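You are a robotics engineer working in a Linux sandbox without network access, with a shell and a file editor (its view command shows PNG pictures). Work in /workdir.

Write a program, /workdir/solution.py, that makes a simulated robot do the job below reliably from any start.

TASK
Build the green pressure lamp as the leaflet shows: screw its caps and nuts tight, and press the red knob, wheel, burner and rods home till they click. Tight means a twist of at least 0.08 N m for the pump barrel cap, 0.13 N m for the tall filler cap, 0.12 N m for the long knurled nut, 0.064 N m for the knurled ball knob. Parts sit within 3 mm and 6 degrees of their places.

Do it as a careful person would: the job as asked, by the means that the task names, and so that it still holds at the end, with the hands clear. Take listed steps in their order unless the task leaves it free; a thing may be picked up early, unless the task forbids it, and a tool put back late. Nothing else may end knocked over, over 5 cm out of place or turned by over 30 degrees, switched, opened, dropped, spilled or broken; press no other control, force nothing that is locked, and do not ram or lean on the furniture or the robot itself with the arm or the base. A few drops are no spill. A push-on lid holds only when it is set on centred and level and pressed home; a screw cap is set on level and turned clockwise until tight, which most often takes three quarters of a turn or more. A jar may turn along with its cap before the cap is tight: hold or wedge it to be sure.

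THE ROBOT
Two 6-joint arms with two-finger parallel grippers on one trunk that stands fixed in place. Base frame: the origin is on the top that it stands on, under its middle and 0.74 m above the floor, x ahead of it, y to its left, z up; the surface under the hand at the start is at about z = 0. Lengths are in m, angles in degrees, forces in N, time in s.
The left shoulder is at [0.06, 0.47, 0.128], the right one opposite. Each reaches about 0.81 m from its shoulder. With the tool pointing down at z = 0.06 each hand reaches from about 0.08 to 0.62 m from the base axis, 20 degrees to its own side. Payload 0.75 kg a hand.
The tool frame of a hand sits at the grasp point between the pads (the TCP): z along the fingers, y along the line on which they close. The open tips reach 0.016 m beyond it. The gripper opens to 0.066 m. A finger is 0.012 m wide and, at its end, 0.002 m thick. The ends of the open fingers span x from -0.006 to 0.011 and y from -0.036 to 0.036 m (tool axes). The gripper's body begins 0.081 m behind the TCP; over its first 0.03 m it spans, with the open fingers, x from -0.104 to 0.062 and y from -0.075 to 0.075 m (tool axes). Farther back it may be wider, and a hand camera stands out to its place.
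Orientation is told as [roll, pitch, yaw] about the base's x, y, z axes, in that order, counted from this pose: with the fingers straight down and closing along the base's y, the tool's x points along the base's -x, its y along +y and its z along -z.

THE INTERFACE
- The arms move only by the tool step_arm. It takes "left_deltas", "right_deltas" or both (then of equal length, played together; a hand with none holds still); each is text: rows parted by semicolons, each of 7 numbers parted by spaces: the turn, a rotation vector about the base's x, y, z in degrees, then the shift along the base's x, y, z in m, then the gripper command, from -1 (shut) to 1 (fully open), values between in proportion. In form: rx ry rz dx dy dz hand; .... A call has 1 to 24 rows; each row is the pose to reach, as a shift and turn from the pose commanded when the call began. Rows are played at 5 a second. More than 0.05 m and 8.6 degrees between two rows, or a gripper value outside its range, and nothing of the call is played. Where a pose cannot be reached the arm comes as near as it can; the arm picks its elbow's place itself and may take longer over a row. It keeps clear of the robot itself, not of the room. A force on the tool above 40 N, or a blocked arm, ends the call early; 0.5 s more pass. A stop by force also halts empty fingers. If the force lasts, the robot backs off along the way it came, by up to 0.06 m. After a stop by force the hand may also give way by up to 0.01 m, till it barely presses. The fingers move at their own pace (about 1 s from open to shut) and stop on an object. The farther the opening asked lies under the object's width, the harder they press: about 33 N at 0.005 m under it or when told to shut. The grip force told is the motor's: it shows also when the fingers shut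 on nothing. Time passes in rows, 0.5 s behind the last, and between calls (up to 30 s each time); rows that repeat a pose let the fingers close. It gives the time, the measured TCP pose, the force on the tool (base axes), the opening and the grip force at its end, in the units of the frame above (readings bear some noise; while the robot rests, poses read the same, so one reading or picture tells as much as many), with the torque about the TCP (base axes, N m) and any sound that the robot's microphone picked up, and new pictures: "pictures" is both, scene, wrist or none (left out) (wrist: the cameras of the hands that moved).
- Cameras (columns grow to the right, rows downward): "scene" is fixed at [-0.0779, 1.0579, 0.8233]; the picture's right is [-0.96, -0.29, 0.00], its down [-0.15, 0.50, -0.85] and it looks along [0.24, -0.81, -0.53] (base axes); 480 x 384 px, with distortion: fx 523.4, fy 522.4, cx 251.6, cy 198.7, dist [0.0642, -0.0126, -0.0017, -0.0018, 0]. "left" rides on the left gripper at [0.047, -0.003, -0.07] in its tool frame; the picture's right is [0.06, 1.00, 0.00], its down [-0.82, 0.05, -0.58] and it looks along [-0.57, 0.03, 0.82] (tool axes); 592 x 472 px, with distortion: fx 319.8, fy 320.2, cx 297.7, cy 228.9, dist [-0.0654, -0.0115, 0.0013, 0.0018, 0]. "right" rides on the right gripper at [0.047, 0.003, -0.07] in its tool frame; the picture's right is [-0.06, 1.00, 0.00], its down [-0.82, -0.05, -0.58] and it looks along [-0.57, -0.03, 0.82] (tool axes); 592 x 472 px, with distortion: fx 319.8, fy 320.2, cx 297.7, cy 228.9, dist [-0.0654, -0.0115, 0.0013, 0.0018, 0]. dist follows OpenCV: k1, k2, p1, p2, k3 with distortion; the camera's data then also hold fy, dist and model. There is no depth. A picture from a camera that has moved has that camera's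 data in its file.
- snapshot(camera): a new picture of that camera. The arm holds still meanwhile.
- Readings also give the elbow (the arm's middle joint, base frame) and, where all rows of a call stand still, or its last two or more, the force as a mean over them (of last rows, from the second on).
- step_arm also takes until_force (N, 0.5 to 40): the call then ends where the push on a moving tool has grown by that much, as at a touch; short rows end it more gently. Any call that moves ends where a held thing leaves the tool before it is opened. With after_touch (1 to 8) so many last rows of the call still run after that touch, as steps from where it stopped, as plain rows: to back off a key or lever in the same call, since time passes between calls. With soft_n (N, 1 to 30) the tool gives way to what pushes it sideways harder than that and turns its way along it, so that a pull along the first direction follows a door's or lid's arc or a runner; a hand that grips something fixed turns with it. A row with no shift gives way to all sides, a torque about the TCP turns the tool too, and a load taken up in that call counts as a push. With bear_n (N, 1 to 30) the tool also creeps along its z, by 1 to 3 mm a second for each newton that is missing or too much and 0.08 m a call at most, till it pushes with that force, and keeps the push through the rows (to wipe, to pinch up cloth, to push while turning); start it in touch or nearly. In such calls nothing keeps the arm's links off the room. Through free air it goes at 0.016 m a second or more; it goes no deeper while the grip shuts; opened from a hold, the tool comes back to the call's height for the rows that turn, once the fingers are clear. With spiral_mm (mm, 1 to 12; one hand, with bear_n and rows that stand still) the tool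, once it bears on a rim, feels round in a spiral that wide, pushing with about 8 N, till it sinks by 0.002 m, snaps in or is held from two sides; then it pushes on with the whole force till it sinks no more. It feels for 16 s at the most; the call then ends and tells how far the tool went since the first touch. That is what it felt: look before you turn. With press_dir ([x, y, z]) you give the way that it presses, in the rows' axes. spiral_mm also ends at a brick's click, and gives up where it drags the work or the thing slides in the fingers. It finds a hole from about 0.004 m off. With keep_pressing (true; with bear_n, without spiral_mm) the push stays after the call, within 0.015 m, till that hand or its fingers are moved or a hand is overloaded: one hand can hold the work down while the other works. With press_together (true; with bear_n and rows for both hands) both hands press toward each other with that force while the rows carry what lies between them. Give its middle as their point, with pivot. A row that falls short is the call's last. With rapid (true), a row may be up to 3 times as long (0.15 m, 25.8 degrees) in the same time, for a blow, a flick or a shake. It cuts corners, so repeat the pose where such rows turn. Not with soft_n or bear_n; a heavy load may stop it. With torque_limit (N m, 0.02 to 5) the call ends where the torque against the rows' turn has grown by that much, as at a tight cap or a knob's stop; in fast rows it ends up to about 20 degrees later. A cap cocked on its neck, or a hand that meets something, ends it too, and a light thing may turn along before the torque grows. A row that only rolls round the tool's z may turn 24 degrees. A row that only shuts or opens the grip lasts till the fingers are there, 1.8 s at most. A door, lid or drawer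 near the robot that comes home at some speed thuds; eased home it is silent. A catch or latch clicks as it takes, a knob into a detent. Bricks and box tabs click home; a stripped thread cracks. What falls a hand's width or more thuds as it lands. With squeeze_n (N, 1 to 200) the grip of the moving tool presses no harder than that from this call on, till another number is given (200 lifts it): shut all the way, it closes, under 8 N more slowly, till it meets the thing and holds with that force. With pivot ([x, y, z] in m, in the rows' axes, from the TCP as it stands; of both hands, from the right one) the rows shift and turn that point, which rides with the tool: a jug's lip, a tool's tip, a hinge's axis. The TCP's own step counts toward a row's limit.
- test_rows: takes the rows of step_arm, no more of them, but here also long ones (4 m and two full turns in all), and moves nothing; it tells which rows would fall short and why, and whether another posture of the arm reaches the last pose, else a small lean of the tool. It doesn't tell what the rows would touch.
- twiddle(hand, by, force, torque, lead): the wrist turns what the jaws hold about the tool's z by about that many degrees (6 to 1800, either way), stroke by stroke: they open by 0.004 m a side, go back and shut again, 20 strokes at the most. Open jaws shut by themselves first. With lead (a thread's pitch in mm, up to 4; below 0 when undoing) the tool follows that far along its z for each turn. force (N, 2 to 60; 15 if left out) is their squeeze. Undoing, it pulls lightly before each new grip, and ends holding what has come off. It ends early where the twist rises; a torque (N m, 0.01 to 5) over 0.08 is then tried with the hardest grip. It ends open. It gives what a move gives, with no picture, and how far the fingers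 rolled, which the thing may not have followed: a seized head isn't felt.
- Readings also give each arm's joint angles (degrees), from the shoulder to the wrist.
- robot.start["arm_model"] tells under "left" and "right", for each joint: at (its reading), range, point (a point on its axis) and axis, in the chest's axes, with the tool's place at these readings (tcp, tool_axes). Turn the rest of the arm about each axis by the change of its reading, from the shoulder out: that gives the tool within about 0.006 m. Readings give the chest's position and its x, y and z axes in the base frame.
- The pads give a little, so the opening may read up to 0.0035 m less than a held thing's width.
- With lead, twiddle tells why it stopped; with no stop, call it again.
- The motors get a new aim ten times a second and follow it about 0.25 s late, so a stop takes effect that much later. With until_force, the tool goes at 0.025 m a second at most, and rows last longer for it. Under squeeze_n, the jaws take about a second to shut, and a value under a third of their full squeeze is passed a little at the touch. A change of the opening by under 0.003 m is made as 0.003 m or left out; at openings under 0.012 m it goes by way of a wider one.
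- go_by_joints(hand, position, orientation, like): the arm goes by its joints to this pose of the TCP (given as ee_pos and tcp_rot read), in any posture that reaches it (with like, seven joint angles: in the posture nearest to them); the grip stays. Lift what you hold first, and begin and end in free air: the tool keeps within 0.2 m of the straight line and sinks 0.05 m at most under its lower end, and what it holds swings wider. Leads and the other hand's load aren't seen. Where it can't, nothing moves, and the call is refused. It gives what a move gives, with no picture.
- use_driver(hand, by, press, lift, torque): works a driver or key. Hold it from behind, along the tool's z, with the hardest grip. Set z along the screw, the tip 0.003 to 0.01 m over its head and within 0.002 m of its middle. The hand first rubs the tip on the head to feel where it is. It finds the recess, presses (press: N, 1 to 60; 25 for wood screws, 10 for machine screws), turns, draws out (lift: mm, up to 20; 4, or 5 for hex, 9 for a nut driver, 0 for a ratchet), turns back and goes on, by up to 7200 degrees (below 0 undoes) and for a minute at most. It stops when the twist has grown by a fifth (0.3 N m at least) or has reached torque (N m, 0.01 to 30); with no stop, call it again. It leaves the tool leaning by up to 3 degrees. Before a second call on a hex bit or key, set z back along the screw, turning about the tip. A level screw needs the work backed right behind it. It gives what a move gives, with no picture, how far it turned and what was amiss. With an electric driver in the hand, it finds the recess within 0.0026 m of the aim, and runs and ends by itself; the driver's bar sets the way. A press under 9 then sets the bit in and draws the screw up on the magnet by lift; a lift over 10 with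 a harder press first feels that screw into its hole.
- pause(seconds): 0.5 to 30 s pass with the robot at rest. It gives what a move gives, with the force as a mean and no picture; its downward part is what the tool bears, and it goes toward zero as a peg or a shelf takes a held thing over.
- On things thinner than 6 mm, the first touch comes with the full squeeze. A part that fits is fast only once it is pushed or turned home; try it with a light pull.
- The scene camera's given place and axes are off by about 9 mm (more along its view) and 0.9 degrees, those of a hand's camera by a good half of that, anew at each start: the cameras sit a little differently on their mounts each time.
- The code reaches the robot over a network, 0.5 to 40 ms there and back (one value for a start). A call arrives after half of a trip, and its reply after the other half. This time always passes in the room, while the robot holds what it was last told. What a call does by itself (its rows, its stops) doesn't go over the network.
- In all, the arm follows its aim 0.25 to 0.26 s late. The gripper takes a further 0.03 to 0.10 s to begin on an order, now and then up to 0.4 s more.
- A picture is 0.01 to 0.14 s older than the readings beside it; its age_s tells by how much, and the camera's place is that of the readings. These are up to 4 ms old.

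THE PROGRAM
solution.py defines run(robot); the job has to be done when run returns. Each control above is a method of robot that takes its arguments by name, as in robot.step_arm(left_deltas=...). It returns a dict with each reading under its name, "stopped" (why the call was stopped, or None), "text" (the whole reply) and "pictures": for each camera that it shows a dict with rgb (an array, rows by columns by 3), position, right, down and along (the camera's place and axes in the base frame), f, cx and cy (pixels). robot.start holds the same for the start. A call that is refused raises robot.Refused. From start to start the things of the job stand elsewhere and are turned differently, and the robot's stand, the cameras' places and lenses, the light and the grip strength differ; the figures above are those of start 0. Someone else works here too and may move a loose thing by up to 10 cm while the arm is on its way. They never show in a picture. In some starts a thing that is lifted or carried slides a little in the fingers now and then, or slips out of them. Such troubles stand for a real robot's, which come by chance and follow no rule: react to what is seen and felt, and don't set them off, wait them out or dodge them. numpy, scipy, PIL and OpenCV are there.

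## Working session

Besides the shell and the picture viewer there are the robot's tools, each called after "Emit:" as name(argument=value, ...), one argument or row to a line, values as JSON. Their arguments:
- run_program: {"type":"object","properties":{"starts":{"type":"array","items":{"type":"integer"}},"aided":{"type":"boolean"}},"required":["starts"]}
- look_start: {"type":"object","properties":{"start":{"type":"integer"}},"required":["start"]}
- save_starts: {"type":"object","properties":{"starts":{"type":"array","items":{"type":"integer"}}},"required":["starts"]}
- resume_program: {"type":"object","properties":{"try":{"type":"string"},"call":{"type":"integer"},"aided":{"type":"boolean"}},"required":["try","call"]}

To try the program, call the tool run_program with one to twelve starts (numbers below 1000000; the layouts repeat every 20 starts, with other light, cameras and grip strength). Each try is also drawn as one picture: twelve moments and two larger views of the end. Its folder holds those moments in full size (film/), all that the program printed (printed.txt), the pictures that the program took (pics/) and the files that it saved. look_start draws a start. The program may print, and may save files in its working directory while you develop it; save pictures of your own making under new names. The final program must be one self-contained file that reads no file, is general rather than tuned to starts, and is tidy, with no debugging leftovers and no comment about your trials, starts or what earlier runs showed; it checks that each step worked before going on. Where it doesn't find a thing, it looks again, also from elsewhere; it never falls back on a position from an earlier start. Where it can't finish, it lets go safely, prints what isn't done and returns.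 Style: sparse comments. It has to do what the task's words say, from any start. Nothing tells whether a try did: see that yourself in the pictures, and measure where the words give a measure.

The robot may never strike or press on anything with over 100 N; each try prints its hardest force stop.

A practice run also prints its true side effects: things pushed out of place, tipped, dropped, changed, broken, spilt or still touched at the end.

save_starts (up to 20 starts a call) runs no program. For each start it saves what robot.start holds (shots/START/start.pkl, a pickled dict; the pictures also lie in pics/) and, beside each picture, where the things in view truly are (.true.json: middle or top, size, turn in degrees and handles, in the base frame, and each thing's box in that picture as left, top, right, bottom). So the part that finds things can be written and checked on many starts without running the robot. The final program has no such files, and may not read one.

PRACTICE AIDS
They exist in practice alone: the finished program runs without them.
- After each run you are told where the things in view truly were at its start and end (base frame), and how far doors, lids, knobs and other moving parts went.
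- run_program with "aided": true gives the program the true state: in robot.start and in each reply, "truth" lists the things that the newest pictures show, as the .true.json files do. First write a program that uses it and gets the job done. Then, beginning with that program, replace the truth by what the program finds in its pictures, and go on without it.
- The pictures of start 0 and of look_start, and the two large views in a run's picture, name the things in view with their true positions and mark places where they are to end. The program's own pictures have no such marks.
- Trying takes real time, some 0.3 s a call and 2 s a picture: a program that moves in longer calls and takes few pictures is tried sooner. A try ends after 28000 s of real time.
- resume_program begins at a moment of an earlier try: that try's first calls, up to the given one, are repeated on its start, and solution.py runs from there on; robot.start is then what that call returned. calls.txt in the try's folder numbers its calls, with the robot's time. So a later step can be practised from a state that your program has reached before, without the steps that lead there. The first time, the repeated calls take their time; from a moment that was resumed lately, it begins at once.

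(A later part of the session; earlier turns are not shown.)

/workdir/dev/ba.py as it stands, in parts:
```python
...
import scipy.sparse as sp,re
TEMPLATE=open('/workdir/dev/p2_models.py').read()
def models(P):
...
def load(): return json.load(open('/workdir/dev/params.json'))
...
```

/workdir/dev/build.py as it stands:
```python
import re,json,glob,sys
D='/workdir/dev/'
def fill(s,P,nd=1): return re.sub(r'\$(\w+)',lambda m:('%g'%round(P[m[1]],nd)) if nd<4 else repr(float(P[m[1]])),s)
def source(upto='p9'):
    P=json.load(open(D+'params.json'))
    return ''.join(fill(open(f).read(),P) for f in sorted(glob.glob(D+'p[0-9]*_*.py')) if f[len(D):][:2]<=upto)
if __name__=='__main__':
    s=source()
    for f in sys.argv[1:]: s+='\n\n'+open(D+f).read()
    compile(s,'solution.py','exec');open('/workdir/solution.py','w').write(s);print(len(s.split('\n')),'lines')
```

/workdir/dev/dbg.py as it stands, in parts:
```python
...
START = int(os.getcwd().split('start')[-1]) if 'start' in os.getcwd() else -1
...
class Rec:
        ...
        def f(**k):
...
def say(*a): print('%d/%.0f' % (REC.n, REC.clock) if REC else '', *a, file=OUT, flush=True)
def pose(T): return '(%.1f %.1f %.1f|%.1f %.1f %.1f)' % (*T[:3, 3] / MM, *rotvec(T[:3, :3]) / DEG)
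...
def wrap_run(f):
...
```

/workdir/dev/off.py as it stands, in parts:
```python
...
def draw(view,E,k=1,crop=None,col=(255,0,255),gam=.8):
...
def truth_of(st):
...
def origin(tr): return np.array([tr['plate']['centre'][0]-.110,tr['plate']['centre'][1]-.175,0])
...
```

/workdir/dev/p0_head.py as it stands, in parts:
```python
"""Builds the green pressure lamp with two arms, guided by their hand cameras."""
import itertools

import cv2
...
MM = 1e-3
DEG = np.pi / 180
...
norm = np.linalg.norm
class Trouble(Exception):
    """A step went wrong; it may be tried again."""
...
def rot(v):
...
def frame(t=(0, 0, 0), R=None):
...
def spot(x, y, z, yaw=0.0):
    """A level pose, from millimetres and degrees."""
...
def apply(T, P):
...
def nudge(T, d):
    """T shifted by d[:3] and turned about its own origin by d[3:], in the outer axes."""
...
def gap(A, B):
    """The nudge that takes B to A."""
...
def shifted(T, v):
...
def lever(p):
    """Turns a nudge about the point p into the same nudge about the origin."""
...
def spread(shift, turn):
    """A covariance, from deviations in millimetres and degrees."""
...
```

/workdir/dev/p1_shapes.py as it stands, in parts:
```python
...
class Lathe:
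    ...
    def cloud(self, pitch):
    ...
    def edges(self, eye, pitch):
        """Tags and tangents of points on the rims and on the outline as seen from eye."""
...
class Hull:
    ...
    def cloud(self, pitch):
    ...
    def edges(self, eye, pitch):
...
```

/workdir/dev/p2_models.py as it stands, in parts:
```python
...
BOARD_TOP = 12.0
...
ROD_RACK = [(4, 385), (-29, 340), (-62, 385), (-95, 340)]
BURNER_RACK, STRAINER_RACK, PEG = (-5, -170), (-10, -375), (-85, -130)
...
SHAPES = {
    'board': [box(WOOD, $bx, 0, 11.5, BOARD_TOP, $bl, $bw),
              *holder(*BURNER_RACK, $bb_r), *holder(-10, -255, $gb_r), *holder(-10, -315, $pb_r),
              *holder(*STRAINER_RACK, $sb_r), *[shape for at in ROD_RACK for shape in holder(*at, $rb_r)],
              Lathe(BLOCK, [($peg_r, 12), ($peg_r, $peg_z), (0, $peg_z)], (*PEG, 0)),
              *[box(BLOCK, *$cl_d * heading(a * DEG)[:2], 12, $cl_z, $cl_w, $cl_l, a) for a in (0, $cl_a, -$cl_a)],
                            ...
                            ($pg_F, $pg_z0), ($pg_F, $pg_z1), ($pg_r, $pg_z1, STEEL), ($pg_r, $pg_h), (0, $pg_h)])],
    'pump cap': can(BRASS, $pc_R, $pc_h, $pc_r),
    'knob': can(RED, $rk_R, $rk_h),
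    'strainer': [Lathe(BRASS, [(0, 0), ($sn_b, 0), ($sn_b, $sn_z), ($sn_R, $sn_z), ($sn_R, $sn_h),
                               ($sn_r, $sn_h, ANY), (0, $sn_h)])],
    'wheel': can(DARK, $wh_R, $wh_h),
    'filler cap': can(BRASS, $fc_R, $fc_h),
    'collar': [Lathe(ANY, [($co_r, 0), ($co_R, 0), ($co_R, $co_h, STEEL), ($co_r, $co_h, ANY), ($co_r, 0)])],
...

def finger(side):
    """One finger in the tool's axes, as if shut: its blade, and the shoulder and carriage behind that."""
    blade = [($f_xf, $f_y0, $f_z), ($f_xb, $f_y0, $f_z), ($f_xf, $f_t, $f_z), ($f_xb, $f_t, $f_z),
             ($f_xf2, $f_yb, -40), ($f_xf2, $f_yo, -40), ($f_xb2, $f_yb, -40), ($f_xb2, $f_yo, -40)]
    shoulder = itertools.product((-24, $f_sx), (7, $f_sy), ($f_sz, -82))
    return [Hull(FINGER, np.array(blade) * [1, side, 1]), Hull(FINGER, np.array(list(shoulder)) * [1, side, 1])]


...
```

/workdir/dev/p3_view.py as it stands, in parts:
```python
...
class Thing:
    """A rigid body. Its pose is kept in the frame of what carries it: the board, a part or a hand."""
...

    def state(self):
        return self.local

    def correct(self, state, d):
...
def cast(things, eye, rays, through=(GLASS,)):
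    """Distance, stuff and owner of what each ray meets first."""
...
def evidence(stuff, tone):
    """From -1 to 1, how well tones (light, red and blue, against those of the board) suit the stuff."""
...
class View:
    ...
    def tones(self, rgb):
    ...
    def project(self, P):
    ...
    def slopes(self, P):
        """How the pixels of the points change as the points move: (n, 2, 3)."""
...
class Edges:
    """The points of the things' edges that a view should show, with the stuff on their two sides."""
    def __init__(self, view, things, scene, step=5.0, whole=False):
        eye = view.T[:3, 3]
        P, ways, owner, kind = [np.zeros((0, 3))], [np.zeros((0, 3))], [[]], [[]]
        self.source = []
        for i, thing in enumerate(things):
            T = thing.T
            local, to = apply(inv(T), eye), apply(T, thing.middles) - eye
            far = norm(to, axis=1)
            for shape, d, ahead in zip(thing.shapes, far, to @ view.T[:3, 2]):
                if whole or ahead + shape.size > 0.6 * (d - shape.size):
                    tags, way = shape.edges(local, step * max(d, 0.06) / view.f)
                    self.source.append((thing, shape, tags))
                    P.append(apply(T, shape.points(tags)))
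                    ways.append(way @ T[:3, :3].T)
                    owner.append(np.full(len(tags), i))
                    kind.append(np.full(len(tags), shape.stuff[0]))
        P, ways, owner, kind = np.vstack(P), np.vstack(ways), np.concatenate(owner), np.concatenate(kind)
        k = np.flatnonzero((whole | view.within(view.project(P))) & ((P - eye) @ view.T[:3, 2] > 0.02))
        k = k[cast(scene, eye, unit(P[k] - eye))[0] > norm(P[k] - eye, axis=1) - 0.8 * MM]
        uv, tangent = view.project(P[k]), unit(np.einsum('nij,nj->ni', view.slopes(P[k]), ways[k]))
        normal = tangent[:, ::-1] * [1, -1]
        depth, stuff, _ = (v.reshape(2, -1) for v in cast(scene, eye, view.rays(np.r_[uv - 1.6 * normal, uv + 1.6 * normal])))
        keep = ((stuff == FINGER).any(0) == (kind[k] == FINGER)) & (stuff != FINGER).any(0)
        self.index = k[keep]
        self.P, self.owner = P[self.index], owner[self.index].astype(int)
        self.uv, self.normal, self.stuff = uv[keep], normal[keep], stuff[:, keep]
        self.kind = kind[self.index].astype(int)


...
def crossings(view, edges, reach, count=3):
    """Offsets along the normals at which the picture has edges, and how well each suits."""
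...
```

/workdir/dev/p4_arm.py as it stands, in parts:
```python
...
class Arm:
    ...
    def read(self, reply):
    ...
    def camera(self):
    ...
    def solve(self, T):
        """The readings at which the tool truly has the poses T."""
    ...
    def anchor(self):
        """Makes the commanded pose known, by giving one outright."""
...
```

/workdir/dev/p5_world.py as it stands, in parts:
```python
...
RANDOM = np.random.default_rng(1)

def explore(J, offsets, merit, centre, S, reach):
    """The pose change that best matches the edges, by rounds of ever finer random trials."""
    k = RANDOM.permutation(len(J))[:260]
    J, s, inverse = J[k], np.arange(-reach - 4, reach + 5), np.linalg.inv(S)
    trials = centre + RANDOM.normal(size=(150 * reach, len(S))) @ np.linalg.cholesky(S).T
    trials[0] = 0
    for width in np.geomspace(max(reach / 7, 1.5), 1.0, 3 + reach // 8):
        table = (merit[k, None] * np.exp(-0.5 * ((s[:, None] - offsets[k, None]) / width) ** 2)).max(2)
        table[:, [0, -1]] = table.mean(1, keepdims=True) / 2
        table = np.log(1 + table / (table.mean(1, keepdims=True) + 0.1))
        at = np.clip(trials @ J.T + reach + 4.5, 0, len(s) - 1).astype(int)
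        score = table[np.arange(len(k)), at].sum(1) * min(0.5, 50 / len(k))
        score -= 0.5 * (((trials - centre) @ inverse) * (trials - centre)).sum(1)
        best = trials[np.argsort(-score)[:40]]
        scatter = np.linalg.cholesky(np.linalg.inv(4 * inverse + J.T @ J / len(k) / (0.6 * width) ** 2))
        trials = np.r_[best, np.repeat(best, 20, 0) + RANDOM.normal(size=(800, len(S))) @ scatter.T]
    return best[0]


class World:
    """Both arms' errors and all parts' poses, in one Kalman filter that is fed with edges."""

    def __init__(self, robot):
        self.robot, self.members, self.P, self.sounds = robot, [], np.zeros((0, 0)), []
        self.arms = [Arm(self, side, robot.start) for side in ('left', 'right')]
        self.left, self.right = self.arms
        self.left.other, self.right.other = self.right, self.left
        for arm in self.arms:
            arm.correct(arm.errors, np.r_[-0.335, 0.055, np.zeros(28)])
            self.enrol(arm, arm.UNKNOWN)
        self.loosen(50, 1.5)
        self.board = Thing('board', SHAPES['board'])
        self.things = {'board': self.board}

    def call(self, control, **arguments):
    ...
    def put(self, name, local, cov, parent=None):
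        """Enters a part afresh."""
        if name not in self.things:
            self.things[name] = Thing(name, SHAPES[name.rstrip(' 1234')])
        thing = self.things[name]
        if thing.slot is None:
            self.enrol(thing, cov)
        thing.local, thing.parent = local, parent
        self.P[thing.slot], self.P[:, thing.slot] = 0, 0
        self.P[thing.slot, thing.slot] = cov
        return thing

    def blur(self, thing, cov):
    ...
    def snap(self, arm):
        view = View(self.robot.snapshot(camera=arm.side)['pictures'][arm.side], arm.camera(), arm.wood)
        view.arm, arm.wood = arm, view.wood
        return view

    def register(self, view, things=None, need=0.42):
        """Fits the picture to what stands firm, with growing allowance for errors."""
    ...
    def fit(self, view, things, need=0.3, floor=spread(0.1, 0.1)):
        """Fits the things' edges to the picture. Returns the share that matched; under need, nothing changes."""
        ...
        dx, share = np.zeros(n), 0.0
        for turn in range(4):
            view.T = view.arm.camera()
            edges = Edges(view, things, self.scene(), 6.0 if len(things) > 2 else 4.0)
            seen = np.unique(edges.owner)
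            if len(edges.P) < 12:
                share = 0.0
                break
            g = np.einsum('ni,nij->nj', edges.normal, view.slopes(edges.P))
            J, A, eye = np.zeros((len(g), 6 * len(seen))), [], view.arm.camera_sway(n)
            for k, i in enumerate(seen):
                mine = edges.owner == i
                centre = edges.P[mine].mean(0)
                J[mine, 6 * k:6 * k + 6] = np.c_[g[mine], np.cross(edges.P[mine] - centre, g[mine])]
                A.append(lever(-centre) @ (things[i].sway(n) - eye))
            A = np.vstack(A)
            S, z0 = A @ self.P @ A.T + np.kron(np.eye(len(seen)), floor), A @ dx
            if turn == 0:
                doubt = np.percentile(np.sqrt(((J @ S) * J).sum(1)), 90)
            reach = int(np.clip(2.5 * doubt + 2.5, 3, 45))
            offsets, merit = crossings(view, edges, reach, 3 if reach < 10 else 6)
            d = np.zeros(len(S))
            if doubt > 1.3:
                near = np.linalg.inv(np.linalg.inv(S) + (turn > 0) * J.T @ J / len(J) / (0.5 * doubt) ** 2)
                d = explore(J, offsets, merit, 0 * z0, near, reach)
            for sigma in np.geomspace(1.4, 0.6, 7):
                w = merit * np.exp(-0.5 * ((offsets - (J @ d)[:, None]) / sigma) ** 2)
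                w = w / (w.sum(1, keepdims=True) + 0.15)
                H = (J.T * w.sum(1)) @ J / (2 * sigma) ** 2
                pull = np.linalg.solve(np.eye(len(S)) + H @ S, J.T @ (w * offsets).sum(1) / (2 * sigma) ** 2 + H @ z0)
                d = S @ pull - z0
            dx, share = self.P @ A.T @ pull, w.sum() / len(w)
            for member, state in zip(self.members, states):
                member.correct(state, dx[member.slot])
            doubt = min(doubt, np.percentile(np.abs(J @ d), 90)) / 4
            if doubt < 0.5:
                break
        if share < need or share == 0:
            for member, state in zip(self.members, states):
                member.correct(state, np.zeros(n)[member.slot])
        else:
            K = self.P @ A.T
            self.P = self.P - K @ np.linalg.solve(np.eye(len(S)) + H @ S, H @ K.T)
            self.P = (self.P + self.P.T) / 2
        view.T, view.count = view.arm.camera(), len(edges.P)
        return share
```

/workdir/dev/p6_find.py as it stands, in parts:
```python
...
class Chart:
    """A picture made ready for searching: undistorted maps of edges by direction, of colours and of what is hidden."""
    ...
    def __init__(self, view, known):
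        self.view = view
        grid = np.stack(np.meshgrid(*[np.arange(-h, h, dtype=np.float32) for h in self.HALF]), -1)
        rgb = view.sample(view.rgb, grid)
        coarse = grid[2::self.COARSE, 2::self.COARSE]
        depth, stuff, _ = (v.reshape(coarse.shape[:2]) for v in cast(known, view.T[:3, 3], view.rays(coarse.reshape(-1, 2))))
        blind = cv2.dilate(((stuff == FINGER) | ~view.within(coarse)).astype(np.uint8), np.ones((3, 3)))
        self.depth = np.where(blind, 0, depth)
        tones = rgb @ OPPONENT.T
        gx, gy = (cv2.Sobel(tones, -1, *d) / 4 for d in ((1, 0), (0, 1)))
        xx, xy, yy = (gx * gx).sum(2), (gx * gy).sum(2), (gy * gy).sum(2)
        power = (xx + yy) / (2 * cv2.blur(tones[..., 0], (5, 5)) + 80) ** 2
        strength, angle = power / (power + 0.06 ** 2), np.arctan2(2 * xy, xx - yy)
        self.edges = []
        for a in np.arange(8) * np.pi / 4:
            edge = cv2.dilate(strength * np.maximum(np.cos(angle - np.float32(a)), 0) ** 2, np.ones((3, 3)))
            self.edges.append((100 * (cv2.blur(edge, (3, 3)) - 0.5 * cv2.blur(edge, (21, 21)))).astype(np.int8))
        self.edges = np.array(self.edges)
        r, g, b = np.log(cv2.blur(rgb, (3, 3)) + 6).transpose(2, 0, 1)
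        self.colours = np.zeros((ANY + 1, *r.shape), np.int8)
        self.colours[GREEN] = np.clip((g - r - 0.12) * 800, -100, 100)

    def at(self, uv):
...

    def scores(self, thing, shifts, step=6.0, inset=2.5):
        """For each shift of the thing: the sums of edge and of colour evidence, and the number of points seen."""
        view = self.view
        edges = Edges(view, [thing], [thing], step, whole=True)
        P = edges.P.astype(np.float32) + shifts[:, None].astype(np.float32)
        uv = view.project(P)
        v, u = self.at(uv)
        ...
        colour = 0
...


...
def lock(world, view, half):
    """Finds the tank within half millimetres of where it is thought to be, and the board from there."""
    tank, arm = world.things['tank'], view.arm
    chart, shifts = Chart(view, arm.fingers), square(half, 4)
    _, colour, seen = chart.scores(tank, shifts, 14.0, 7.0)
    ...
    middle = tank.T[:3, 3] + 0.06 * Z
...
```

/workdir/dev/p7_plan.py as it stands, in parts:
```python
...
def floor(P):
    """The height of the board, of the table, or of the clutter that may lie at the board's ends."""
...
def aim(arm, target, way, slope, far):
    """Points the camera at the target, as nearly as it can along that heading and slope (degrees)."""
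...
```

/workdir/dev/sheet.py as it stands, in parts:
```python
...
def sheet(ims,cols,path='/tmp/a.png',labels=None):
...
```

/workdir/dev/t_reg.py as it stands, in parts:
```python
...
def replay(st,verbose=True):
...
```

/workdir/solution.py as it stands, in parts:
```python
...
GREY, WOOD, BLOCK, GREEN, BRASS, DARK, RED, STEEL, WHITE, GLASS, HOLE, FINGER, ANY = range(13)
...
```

View /tmp/a.png

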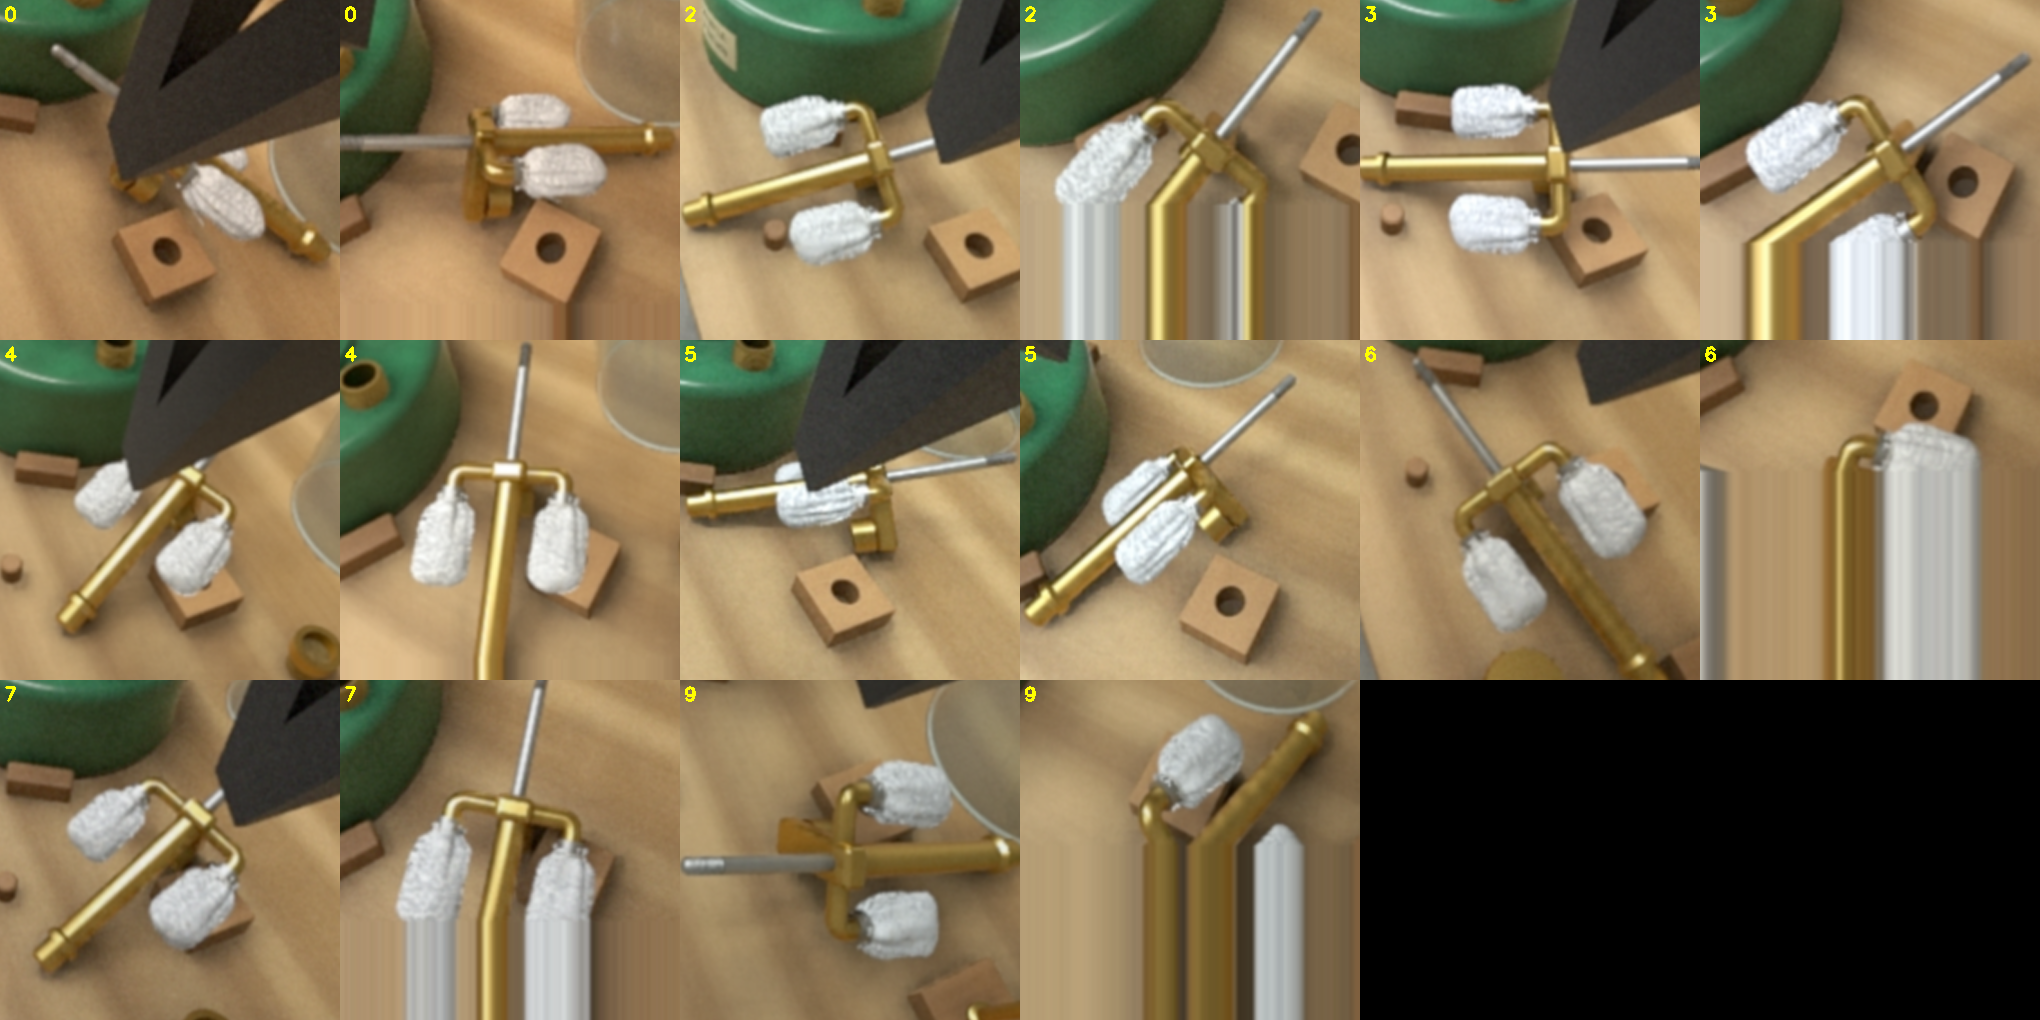

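```bash
cd /workdir/dev; python - <<'E'
s=open('p0_head.py').read()
s=s.replace("import itertools\n","import copy\nimport itertools\n")
open('p0_head.py','w').write(s)
s=open('p3_view.py').read()
s=s.replace('''    def state(self):
        return self.local
''','''    def at(self, T):
        """A copy that stands free at the pose T."""
        twin = copy.copy(self)
        twin.local, twin.parent, twin.slot = T, None, None
        return twin

    def state(self):
        return self.local
''')
s=s.replace('''        self.kind = kind[self.index].astype(int)
''','''        self.push = np.einsum('ni,nij->nj', self.normal, view.slopes(self.P))
''')
open('p3_view.py','w').write(s)
s=open('p5_world.py').read()
s=s.replace('''class World:''','''def match(J, offsets, merit, S, z0, d):
    """Draws the change d to the nearest edges; z0 is how far the prior's middle lies behind."""
    for sigma in np.geomspace(1.4, 0.6, 7):
        w = merit * np.exp(-0.5 * ((offsets - (J @ d)[:, None]) / sigma) ** 2)
        w = w / (w.sum(1, keepdims=True) + 0.15)
        H = (J.T * w.sum(1)) @ J / (2 * sigma) ** 2
        pull = np.linalg.solve(np.eye(len(S)) + H @ S, J.T @ (w * offsets).sum(1) / (2 * sigma) ** 2 + H @ z0)
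        d = S @ pull - z0
    return d, pull, H, w.sum(1)


class World:''')
a=s.index("            for sigma in np.geomspace(1.4, 0.6, 7):\n                w");b=s.index("            for member, state in zip(self.members, states):\n                member.correct(state, dx")
s=s[:a]+"            d, pull, H, hits = match(J, offsets, merit, S, z0, d)\n            dx, share = self.P @ A.T @ pull, hits.mean()\n"+s[b:]
s=s.replace("            g = np.einsum('ni,nij->nj', edges.normal, view.slopes(edges.P))\n","            g = edges.push\n")
s=s.replace("def explore(J, offsets, merit, centre, S, reach):","def explore(J, offsets, merit, S, reach):").replace("centre + RANDOM.normal","RANDOM.normal").replace("(((trials - centre) @ inverse) * (trials - centre))","(trials @ inverse * trials)").replace("merit, 0 * z0, near","merit, near")
s=s.replace("        view.T, view.count = view.arm.camera(), len(edges.P)\n","        view.T, view.count = view.arm.camera(), len(edges.P)\n        view.hands = [t.at(t.T) for arm in self.arms for t in arm.fingers + [arm.held] * bool(arm.held)]\n")
s=s.replace('''        if name not in self.things:
            self.things[name] = Thing(name, SHAPES[name.rstrip(' 1234')])
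        thing = self.things[name]
''','''        thing = self.things[name] = self.kit[name]
''').replace('''        self.things = {'board': self.board}
''','''        self.kit = {name: Thing(name, SHAPES[name.rstrip(' 1234')]) for name in ('tank', *PARTS)}
        self.things = {'board': self.board}
''')
open('p5_world.py','w').write(s)
s=open('p2_models.py').read()
s=s.replace('''

def finger(side):''','''PARTS = ('plunger', 'pump cap', 'knob', 'strainer', 'wheel', 'filler cap', 'collar', 'plate', 'baffle', 'generator',
         'nut', 'burner', 'rod 1', 'rod 2', 'rod 3', 'rod 4', 'globe', 'ring', 'hood', 'ball')


def finger(side):''')
open('p2_models.py','w').write(s)
s=open('p6_find.py').read()
s=s.replace('''        r, g, b = np.log(cv2.blur(rgb, (3, 3)) + 6).transpose(2, 0, 1)
        self.colours = np.zeros((ANY + 1, *r.shape), np.int8)
        self.colours[GREEN] = np.clip((g - r - 0.12) * 800, -100, 100)
''','''        tones = view.tones(cv2.blur(rgb, (3, 3)))
        self.colours = np.array([(100 * evidence(stuff, tones)).astype(np.int8) for stuff in range(ANY + 1)])
''')
s=s.replace('''    def scores(self''','''    def tint(self, stuff, P):
        """The evidence for the stuff at the points, 0 where they cannot be seen."""
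        v, u = self.at(self.view.project(P))
        seen = self.depth[v // self.COARSE, u // self.COARSE] > norm(P - self.view.T[:3, 3], axis=-1) - 12 * MM
        return self.colours[stuff, v, u] * seen / 100

    def scores(self''')
s=s.replace("Chart(view, arm.fingers)","Chart(view, [])").replace("cast(known, view.T","cast(known + view.hands, view.T")
s+='''

def polish(thing, views, known, S):
    """Fits one part to several pictures; returns the share of its edges that matched, and their number."""
    start, hits = thing.local, np.zeros(0)
    for reach in (9, 4, 3):
        seen = [(view, Edges(view, [thing], [thing, *known, *view.hands], 3.5)) for view in views]
        seen = [(view, edges) for view, edges in seen if len(edges.P)]
        if not seen:
            return 0.0, 0
        centre = apply(thing.T, thing.cloud.mean(0))
        J = np.vstack([np.c_[e.push, np.cross(e.P - centre, e.push)] for _, e in seen])
        offsets, merit = (np.vstack(v) for v in zip(*[crossings(view, e, reach) for view, e in seen]))
        L = lever(centre - thing.T[:3, 3])
        z0 = np.linalg.solve(L, gap(thing.local, start))
        d, _, _, hits = match(J, offsets, merit, S, z0, explore(J, offsets, merit, S, reach) if reach > 4 else np.zeros(6))
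        thing.local = nudge(thing.local, L @ d)
    return hits.mean(), len(hits)


def attitudes(name, fallen):
    """The turns in which a part may stand, or lie."""
    if name == 'burner':
        return [rot(Z * yaw) @ rot(Y * 72 * DEG) @ rot(Z * roll * DEG)
                for yaw in np.arange(40) * 9 * DEG for roll in (150, 180, 210)]
    lying = [rot(Z * yaw) @ rot(Y * 90 * DEG) for yaw in np.arange(24) * 15 * DEG]
    if name == 'nut' and not fallen:
        return lying[:12]
    return [np.eye(3)] + fallen * (lying + [rot(X * np.pi)])


def candidates(part, charts, known, zone, turns, extra=()):
    """The poses in the zone (two corners) that best explain the pictures, as (share, number, pose)."""
    low, high = np.array(zone, float) * MM
    counts = np.ceil((high - low) / 0.11).astype(int)
    size = (high - low) / counts
    grid = np.array(list(itertools.product(*[np.arange(-s / 2, s / 2 + 2 * MM, 3 * MM) for s in size], [0.0])))
    middle = (part.cloud.min(0) + part.cloud.max(0)) / 2 * Z
    stuff, rough = part.shapes[0].stuff[-2 if part.name == 'hood' else 1], []
    for R, tile in itertools.product(turns, np.ndindex(*counts)):
        centre = np.r_[low + (np.array(tile) + 0.5) * size, ((middle - part.cloud) @ R[2]).max()]
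        shifts = grid + floor(centre + grid)[:, None] * Z
        if stuff in (BRASS, GREEN, RED, DARK):
            marks = (centre + shifts)[:, None] + 4 * MM * np.array([X, -X, Y, -Y])
            shifts = shifts[sum(chart.tint(stuff, marks).mean(1) for chart in charts) > 0.3]
        if len(shifts):
            thing = part.at(frame(centre - R @ middle, R))
            edge, colour, seen = sum(chart.scores(thing, shifts) for chart in charts)
            score = (edge + 0.25 * colour) / (seen + 0.3 * seen.max() + 20)
            for _ in range(3):
                k = score.argmax()
                rough.append((score[k], centre + shifts[k], shifted(thing.local, shifts[k])))
                score[norm(shifts - shifts[k], axis=1) < 15 * MM] = -9
    poses, places = list(extra), []
    for score, place, T in sorted(rough, key=lambda r: -r[0]):
        if len(places) < 5 and score > 0 and all(norm(place - other) > 10 * MM for other in places):
            poses, places = poses + [T], places + [place]
    found, loose = [], spread([3, 3, 2], [10, 10, 10] if part.name == 'burner' else [3, 3, 8])
    for T in poses:
        thing = part.at(T)
        found.append((*polish(thing, [chart.view for chart in charts], known, loose), thing.local))
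    return sorted(found, key=lambda f: -f[0])
'''
open('p6_find.py','w').write(s)
E
cat > t_find.py <<'E'
from t_reg import *
ZONES={'hood':((70,-400),(175,-290)),'globe':((70,-230),(175,-30)),'collar':((-135,120),(10,190)),'burner':((-70,-215),(40,-100)),'knob':((-115,-405),(110,-200)),'wheel':((-115,-405),(110,-200)),
'filler cap':((-115,-405),(110,-200)),'pump cap':((-115,-405),(110,-200)),'strainer':((-115,-405),(110,-200)),'nut':((-215,-310),(-105,-20)),'ball':((-215,-200),(-105,-20))}
USE={'hood':(6,7,8),'globe':(0,1,8,9),'collar':(1,2,3),'burner':(4,5,9),'nut':(4,5,6),'ball':(4,5)}
for st in eval(sys.argv[1]):
    w,V=replay(st,False);tr=truth_of(st);org=origin(tr);known=list(w.things.values());t0=time.time()
    C=[Chart(v,known) for v in V];print('start',st,'charts %.1f'%(time.time()-t0))
    for n,z in ZONES.items():
        t0=time.time();part=w.kit[n]
        F=candidates(part,[C[i] for i in USE.get(n,(6,7,8))],known,z,attitudes(n,False),[spot(*BURNER_RACK,15)] if n=='burner' else [spot(*STRAINER_RACK,14)] if n=='strainer' else [])
        mid=(part.cloud.min(0)+part.cloud.max(0))/2*Z;c=np.array(tr[n]['centre'])-org if n in tr else np.array([-.15,-.1,.011])
        print('  %-10s %.1fs'%(n,time.time()-t0),' '.join('%.2f/%d[%.0f]'%(q,m,norm(apply(T,mid)-c)/MM) for q,m,T in F[:4]),'tilt %.0f'%(np.arccos(F[0][2][2,2])/DEG) if F else '')
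E
OMP_NUM_THREADS=1 python t_find.py "range(4)"
```

```text
start 0 charts 0.5
  hood       0.2s 0.76/626[3] 0.76/624[3] 0.76/625[3] 0.76/629[3] tilt 0
  globe      0.4s 0.55/1229[2] 0.34/867[7] 0.21/1763[22] 0.21/1218[96] tilt 0
  collar     0.2s 0.63/484[1] 0.31/490[14] 0.27/321[15] 0.25/496[26] tilt 0
  burner     4.9s 0.42/645[14] 0.29/549[18] 0.23/705[16] 0.21/521[20] tilt 71
  knob       0.0s 0.75/96[1] tilt 2
  wheel      0.0s 0.66/81[1] 0.13/83[10] tilt 2
  filler cap 0.1s 0.66/55[1] 0.51/120[67] 0.27/116[119] tilt 2
  pump cap   0.1s 0.64/122[1] 0.30/114[62] 0.27/59[67] tilt 2
  strainer   0.1s 0.67/110[0] 0.26/105[59] 0.24/54[110] 0.19/114[57] tilt 0
  nut        0.2s 0.68/124[1] 0.37/93[14] 0.25/133[157] 0.22/109[16] tilt 95
  ball       0.1s 0.57/77[96] 0.40/92[22] 0.31/95[6] tilt 1
start 1 charts 0.6
  hood       0.2s 0.75/632[3] 0.75/631[3] 0.75/633[3] 0.14/547[40] tilt 0
  globe      0.5s 0.57/979[2] 0.38/1052[4] 0.23/1077[97] 0.21/1430[95] tilt 0
  collar     0.2s 0.66/555[0] 0.37/360[9] 0.28/484[18] 0.24/434[16] tilt 0
  burner     6.1s 0.45/877[14] 0.24/799[57] 0.23/701[65] 0.21/798[70] tilt 0
  knob       0.0s 0.79/101[1] tilt 2
  wheel      0.0s 0.64/96[0] 0.19/70[11] tilt 3
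  filler cap 0.1s 0.69/70[1] 0.41/120[52] 0.31/64[8] 0.31/101[165] tilt 2
  pump cap   0.1s 0.69/124[0] 0.32/69[52] 0.30/103[129] 0.29/115[119] tilt 1
  strainer   0.1s 0.70/123[0] 0.70/123[0] 0.27/105[121] 0.26/75[156] tilt 1
  nut        0.2s 0.68/91[1] 0.33/111[99] 0.29/98[90] tilt 90
  ball       0.1s 0.54/83[57] 0.32/99[45] 0.24/86[44] tilt 2
start 2 charts 0.5
  hood       0.2s 0.76/600[3] 0.76/600[3] 0.76/600[3] 0.76/600[3] tilt 0
  globe      0.4s 0.57/1915[1] 0.34/1253[6] 0.23/804[95] 0.23/1446[24] tilt 0
  collar     0.2s 0.62/582[1] 0.36/381[8] 0.22/401[18] 0.22/353[16] tilt 0
  burner     2.2s 0.38/602[19] 0.30/630[17] 0.25/575[21] 0.22/585[18] tilt 74
  knob       0.0s 0.74/80[1] tilt 3
  wheel      0.0s 0.65/84[1] 0.12/96[13] tilt 1
  filler cap 0.1s 0.72/76[1] 0.52/112[116] 0.41/111[120] 0.28/137[148] tilt 2
  pump cap   0.1s 0.72/158[0] 0.27/151[101] 0.26/71[117] 0.22/127[98] tilt 2
  strainer   0.2s 0.62/159[1] 0.27/142[103] 0.26/69[140] 0.25/151[96] tilt 1
  nut        0.2s 0.60/111[0] 0.25/172[80] 0.24/23[125] 0.20/140[79] tilt 89
  ball       0.0s 0.28/106[45] 0.28/104[63] tilt 2
start 3 charts 0.5
  hood       0.2s 0.75/648[3] 0.75/648[3] 0.75/648[3] 0.75/648[3] tilt 0
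  globe      0.4s 0.54/1448[1] 0.52/970[2] 0.44/1155[3] 0.21/1130[95] tilt 0
  collar     0.2s 0.66/433[1] 0.25/364[16] 0.24/416[25] 0.20/507[20] tilt 0
  burner     5.9s 0.41/743[15] 0.34/726[14] 0.21/683[49] 0.21/684[38] tilt 74
  knob       0.0s 0.74/80[1] tilt 2
  wheel      0.0s 0.68/96[1] 0.21/96[8] tilt 1
  filler cap 0.1s 0.75/49[1] 0.42/120[51] 0.27/121[157] 0.08/57[13] tilt 2
  pump cap   0.1s 0.71/124[0] 0.37/59[51] 0.28/163[137] tilt 1
  strainer   0.1s 0.65/158[1] 0.29/54[157] 0.24/111[131] 0.22/54[152] tilt 0
  nut        0.1s 0.73/42[1] 0.38/83[206] 0.27/98[213] tilt 88
  ball       0.0s 0.53/81[74] tilt 1
```

```bash
cd /workdir/dev; cat > v3.py <<'E'
from t_reg import *
ims=[];out=[]
for st in range(10):
    w,V=replay(st,False);known=list(w.things.values());C={i:Chart(V[i],known) for i in(0,1,4,5,6,7,9)};T={}
    for n,z,use in(('burner',((-70,-215),(40,-100)),(4,5,9)),('nut',((-215,-310),(-105,-20)),(4,5,6)),('ball',((-240,-330),(-105,60)),(0,1,4,5,6))):
        F=candidates(w.kit[n],[C[i] for i in use],known,z,attitudes(n,False),[spot(*BURNER_RACK,15)] if n=='burner' else [])
        t=w.kit[n].at(F[0][2]);T[n]=t.T;print(st,n,'%.2f'%F[0][0],t.T[:3,3]/MM,end=' | ')
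        if st in(1,2,4,7):
            v=V[9 if n=='burner' and st!=2 else 4];mid=apply(t.T,t.cloud.mean(0));k=2 if n=='burner' else 7
            ims+=[draw(v,None,k,(mid,150)),draw(v,Edges(v,[t],[t]+v.hands,3),k,(mid,150))]
    print();out.append(T)
pickle.dump(out,open('found.pkl','wb'))
sheet(ims,6)
E
OMP_NUM_THREADS=1 python v3.py
```

```text
0 burner 0.42 [  68.27 -195.45   18.08] | 0 nut 0.68 [-154.27  -99.49   11.59] | 0 ball 0.54 [-163.24 -194.8     0.69] | 
1 burner 0.45 [  -4.63 -169.98   14.56] | 1 nut 0.68 [-194.81 -131.83   10.82] | 1 ball 0.54 [-115.65  -55.56   13.13] | 
2 burner 0.38 [-124.05 -114.07   26.09] | 2 nut 0.60 [-181.37 -161.15   10.7 ] | 2 ball 0.28 [-109.99 -116.88   10.93] | 
3 burner 0.41 [ -87.74 -101.68   22.54] | 3 nut 0.70 [-194.57 -239.19   10.  ] | 3 ball 0.54 [-151.93  -25.49    0.75] | 
4 burner 0.40 [ -72.53 -166.2    15.07] | 4 nut 0.56 [-127.57  -46.35   21.98] | 4 ball 0.56 [-160.27 -129.97    0.96] | 
5 burner 0.36 [-43.01 -98.42  21.01] | 5 nut 0.61 [-177.6 -120.8   10.4] | 5 ball 0.57 [-182.9  -245.7     0.48] | 
6 burner 0.37 [ -37.04 -247.05   23.  ] | 6 nut 0.34 [-187.11  -54.56   10.61] | 6 ball 0.48 [-175.64  -51.28    0.48] | 
7 burner 0.43 [ -86.35 -171.79   21.28] | 7 nut 0.55 [-187.92 -151.97    8.89] | 7 ball 0.54 [-171.8   -54.16    0.69] | 
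8 burner 0.44 [  -4.55 -169.76   14.59] | 8 nut 0.65 [-111.3  -191.69   20.59] | 8 ball 0.50 [-178.55 -237.49    0.74] | 
9 burner 0.45 [  43.3  -210.32   20.52] | 9 nut 0.40 [-190.66  -71.54   10.48] | 9 ball 0.40 [-185.5  -154.74    1.18] | 
```

View /tmp/a.png

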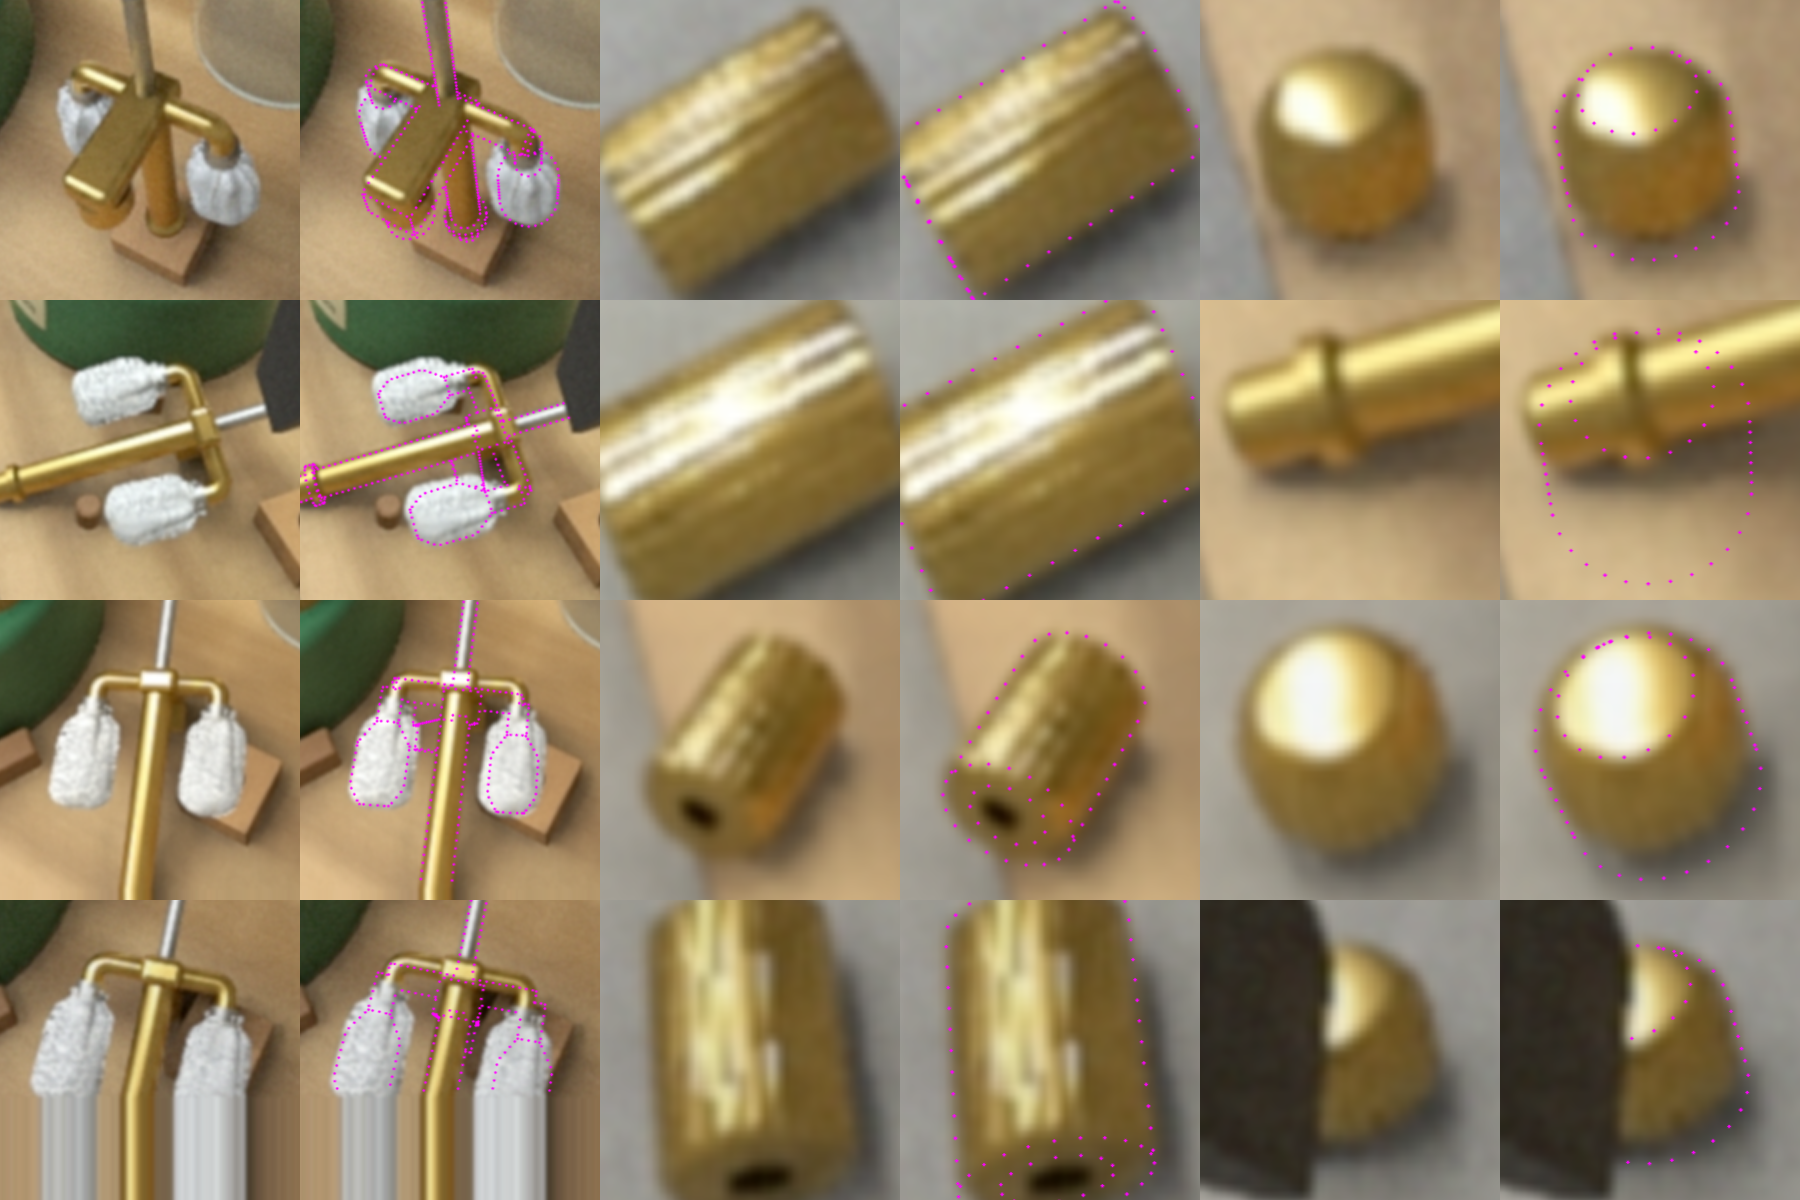

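```bash
cd /workdir/dev; python - <<'E'
s=open('p6_find.py').read()
s+='''

def enough(name):
    """The share of a part's edges that has to match."""
    return 0.33 if name == 'burner' else 0.45


def find(world, zones, charts, fallen=False):
    """Enters the parts that the pictures show in their zones; the best match has first claim to a spot."""
    known, options = list(world.things.values()), []
    for name, zone in zones.items():
        middle = np.r_[np.mean(zone, 0) * MM, 0]
        near = sorted(charts, key=lambda chart: norm(chart.view.T[:3, 3] + 0.2 * chart.view.T[:3, 2] - middle))
        racked = [HOMES[name]] if name in HOMES else []
        for share, count, T in candidates(world.kit[name], near[:4 if name in LARGE else 9], known, zone,
                                          attitudes(name, fallen), racked):
            options.append((share * count / (count + 6) - enough(name), name, T))
    for merit, name, T in sorted(options, key=lambda option: -option[0]):
        others = cKDTree(np.vstack([apply(t.T, t.cloud) for t in world.things.values()][1:]))
        crowded = (others.query(apply(T, world.kit[name].outline))[0] < 4 * MM).mean() > 0.2
        if merit > 0 and name not in world.things and not crowded:
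            world.put(name, T, spread(1, 3))
'''
open('p6_find.py','w').write(s)
s=open('p2_models.py').read()
s=s.replace('''

def finger(side):''','''LARGE = ('collar', 'plate', 'baffle', 'burner', 'globe', 'ring', 'hood')
HOMES = {'plate': spot(110, 175, 22), 'ring': spot(110, 330, 22), 'baffle': spot(-55, 262, 22),
         'generator': spot(-10, -255, 16), 'plunger': spot(-10, -315, 12), 'strainer': spot(*STRAINER_RACK, 14),
         'burner': spot(*BURNER_RACK, 15), **{f'rod {k + 1}': spot(*at, 12) for k, at in enumerate(ROD_RACK)}}
ZONES = {'collar': ((-140, 110), (30, 220)), 'globe': ((60, -240), (180, -20)), 'hood': ((60, -400), (180, -280)),
         'burner': ((-70, -215), (40, -105)),
         **dict.fromkeys(('pump cap', 'knob', 'strainer', 'wheel', 'filler cap', 'nut', 'ball'), ((-235, -410), (120, 20)))}


def finger(side):''')
open('p2_models.py','w').write(s)
E
cat > p8_survey.py <<'E'


# ---------------------------------------------------------------- looking round

SURVEY = [('left', (-30, 170), -30, 65), ('left', (0, 260), -80, 55), ('left', (-150, -40), -80, 55),
          ('right', (-140, -110), 70, 65), ('right', (-160, -240), 100, 70), ('right', (-20, -150), 100, 65),
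          ('right', (40, -160), 30, 62), ('right', (110, -300), 0, 58), ('right', (-30, -320), 20, 70),
          ('right', (-50, -320), -40, 60)]


def look(arm):
    """Takes a picture and places it by what stands firm."""
    view = arm.world.snap(arm)
    view.placed = arm.world.register(view)
    return view


def get_bearings(world):
    tank, views = world.put('tank', spot(0, 0, BOARD_TOP), spread([0.7, 0.7, 0.1], [0.1, 0.1, 1])), []
    for arm, side in ((world.left, 1), (world.right, -1)):
        for way, slope in ((-60, 55), (-40, 62), (-80, 50), (-55, 68)):
            aim(arm, np.array([0, 0.04 * side, 0.06]), way * side, slope, 0.3)
            arm.anchor()
            view = world.snap(arm)
            any(world.fit(view, arm.fingers, 0.6, spread(0.3, 0.3)) > 0.6 for _ in range(3))
            before = world.P.copy(), [member.state() for member in world.members]
            lock(world, view, 100)
            if world.register(view, [world.board, tank], 0.47):
                views.append(view)
                break
            world.P = before[0]
            for member, state in zip(world.members, before[1]):
                member.correct(state, np.zeros(len(world.P))[member.slot])
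        else:
            raise Trouble('the tank is not to be seen')
    return views


def survey(world):
    """Finds the board, both arms' errors and the parts."""
    views = get_bearings(world)
    for name, T in HOMES.items():
        if name not in ZONES:
            world.put(name, T, spread([0.7, 0.7, 0.1], [0.5, 0.5, 1]))
    for side, at, way, slope in SURVEY:
        arm = getattr(world, side)
        aim(arm, np.r_[at, 15] * MM, way, slope, 0.3)
        views.append(look(arm))
    known = list(world.things.values())
    find(world, ZONES, [Chart(view, known) for view in views if view.placed])
E
sed -i 's/        view.arm, arm.wood = arm, view.wood/        view.arm, view.placed, arm.wood = arm, True, view.wood/' p5_world.py
cat >> dbg.py <<'E'
def report(world):
    import json, glob
    NAMES={'leather-cupped plunger':'plunger','fuel strainer':'strainer','perforated collar':'collar','burner plate':'plate','brass heat baffle':'baffle','straight generator':'generator','clean glass globe':'globe','frame top ring':'ring','green enamel hood':'hood','pump barrel cap':'pump cap','red pump knob':'knob','tall filler cap':'filler cap','black valve handwheel':'wheel','long knurled nut':'nut','twin-mantle burner':'burner'}
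    tr = {NAMES.get(t['name']): np.array(t['centre']) for f in glob.glob(f'/workdir/shots/{START%20}/pics/*.true.json') for t in json.load(open(f))['things']}
    org = np.r_[tr['plate'][:2] - [.11, .175], 0]
    say('SURVEY', ' '.join('%s:%s' % (n, 'MISSING' if n not in world.things else '%.0f' % (norm(apply(world.things[n].T, (world.things[n].cloud.max(0) + world.things[n].cloud.min(0)) / 2) - tr[n] + org) / MM) if n in tr else pose(world.things[n].T)) for n in ZONES))
E
cat > exp3.py <<'E'
def run(robot):
    world = World(robot)
    survey(world); report(world)
    arm = world.right
    for name, h, far in (('burner', 80, .19), ('ball', 11, .14), ('nut', 15, .14), ('strainer', 10, .14), ('hood', 25, .2)):
        if name not in world.things: continue
        t = world.things[name]
        for way in ((20, 70, 120, 160) if name != 'strainer' else (-30, 60)):
            try: aim(arm, apply(t.T, Z * h * MM), way, 38, far)
            except Trouble as e: say(e); continue
            v = look(arm); world.fit(v, [t], .3); say('SCAN', name, v.n)
    aim(arm, np.array([0,0,.06]), 60, 55, .3)
run = wrap_run(run)
E
python build.py dbg.py exp3.py
```

```text
1301 lines
```

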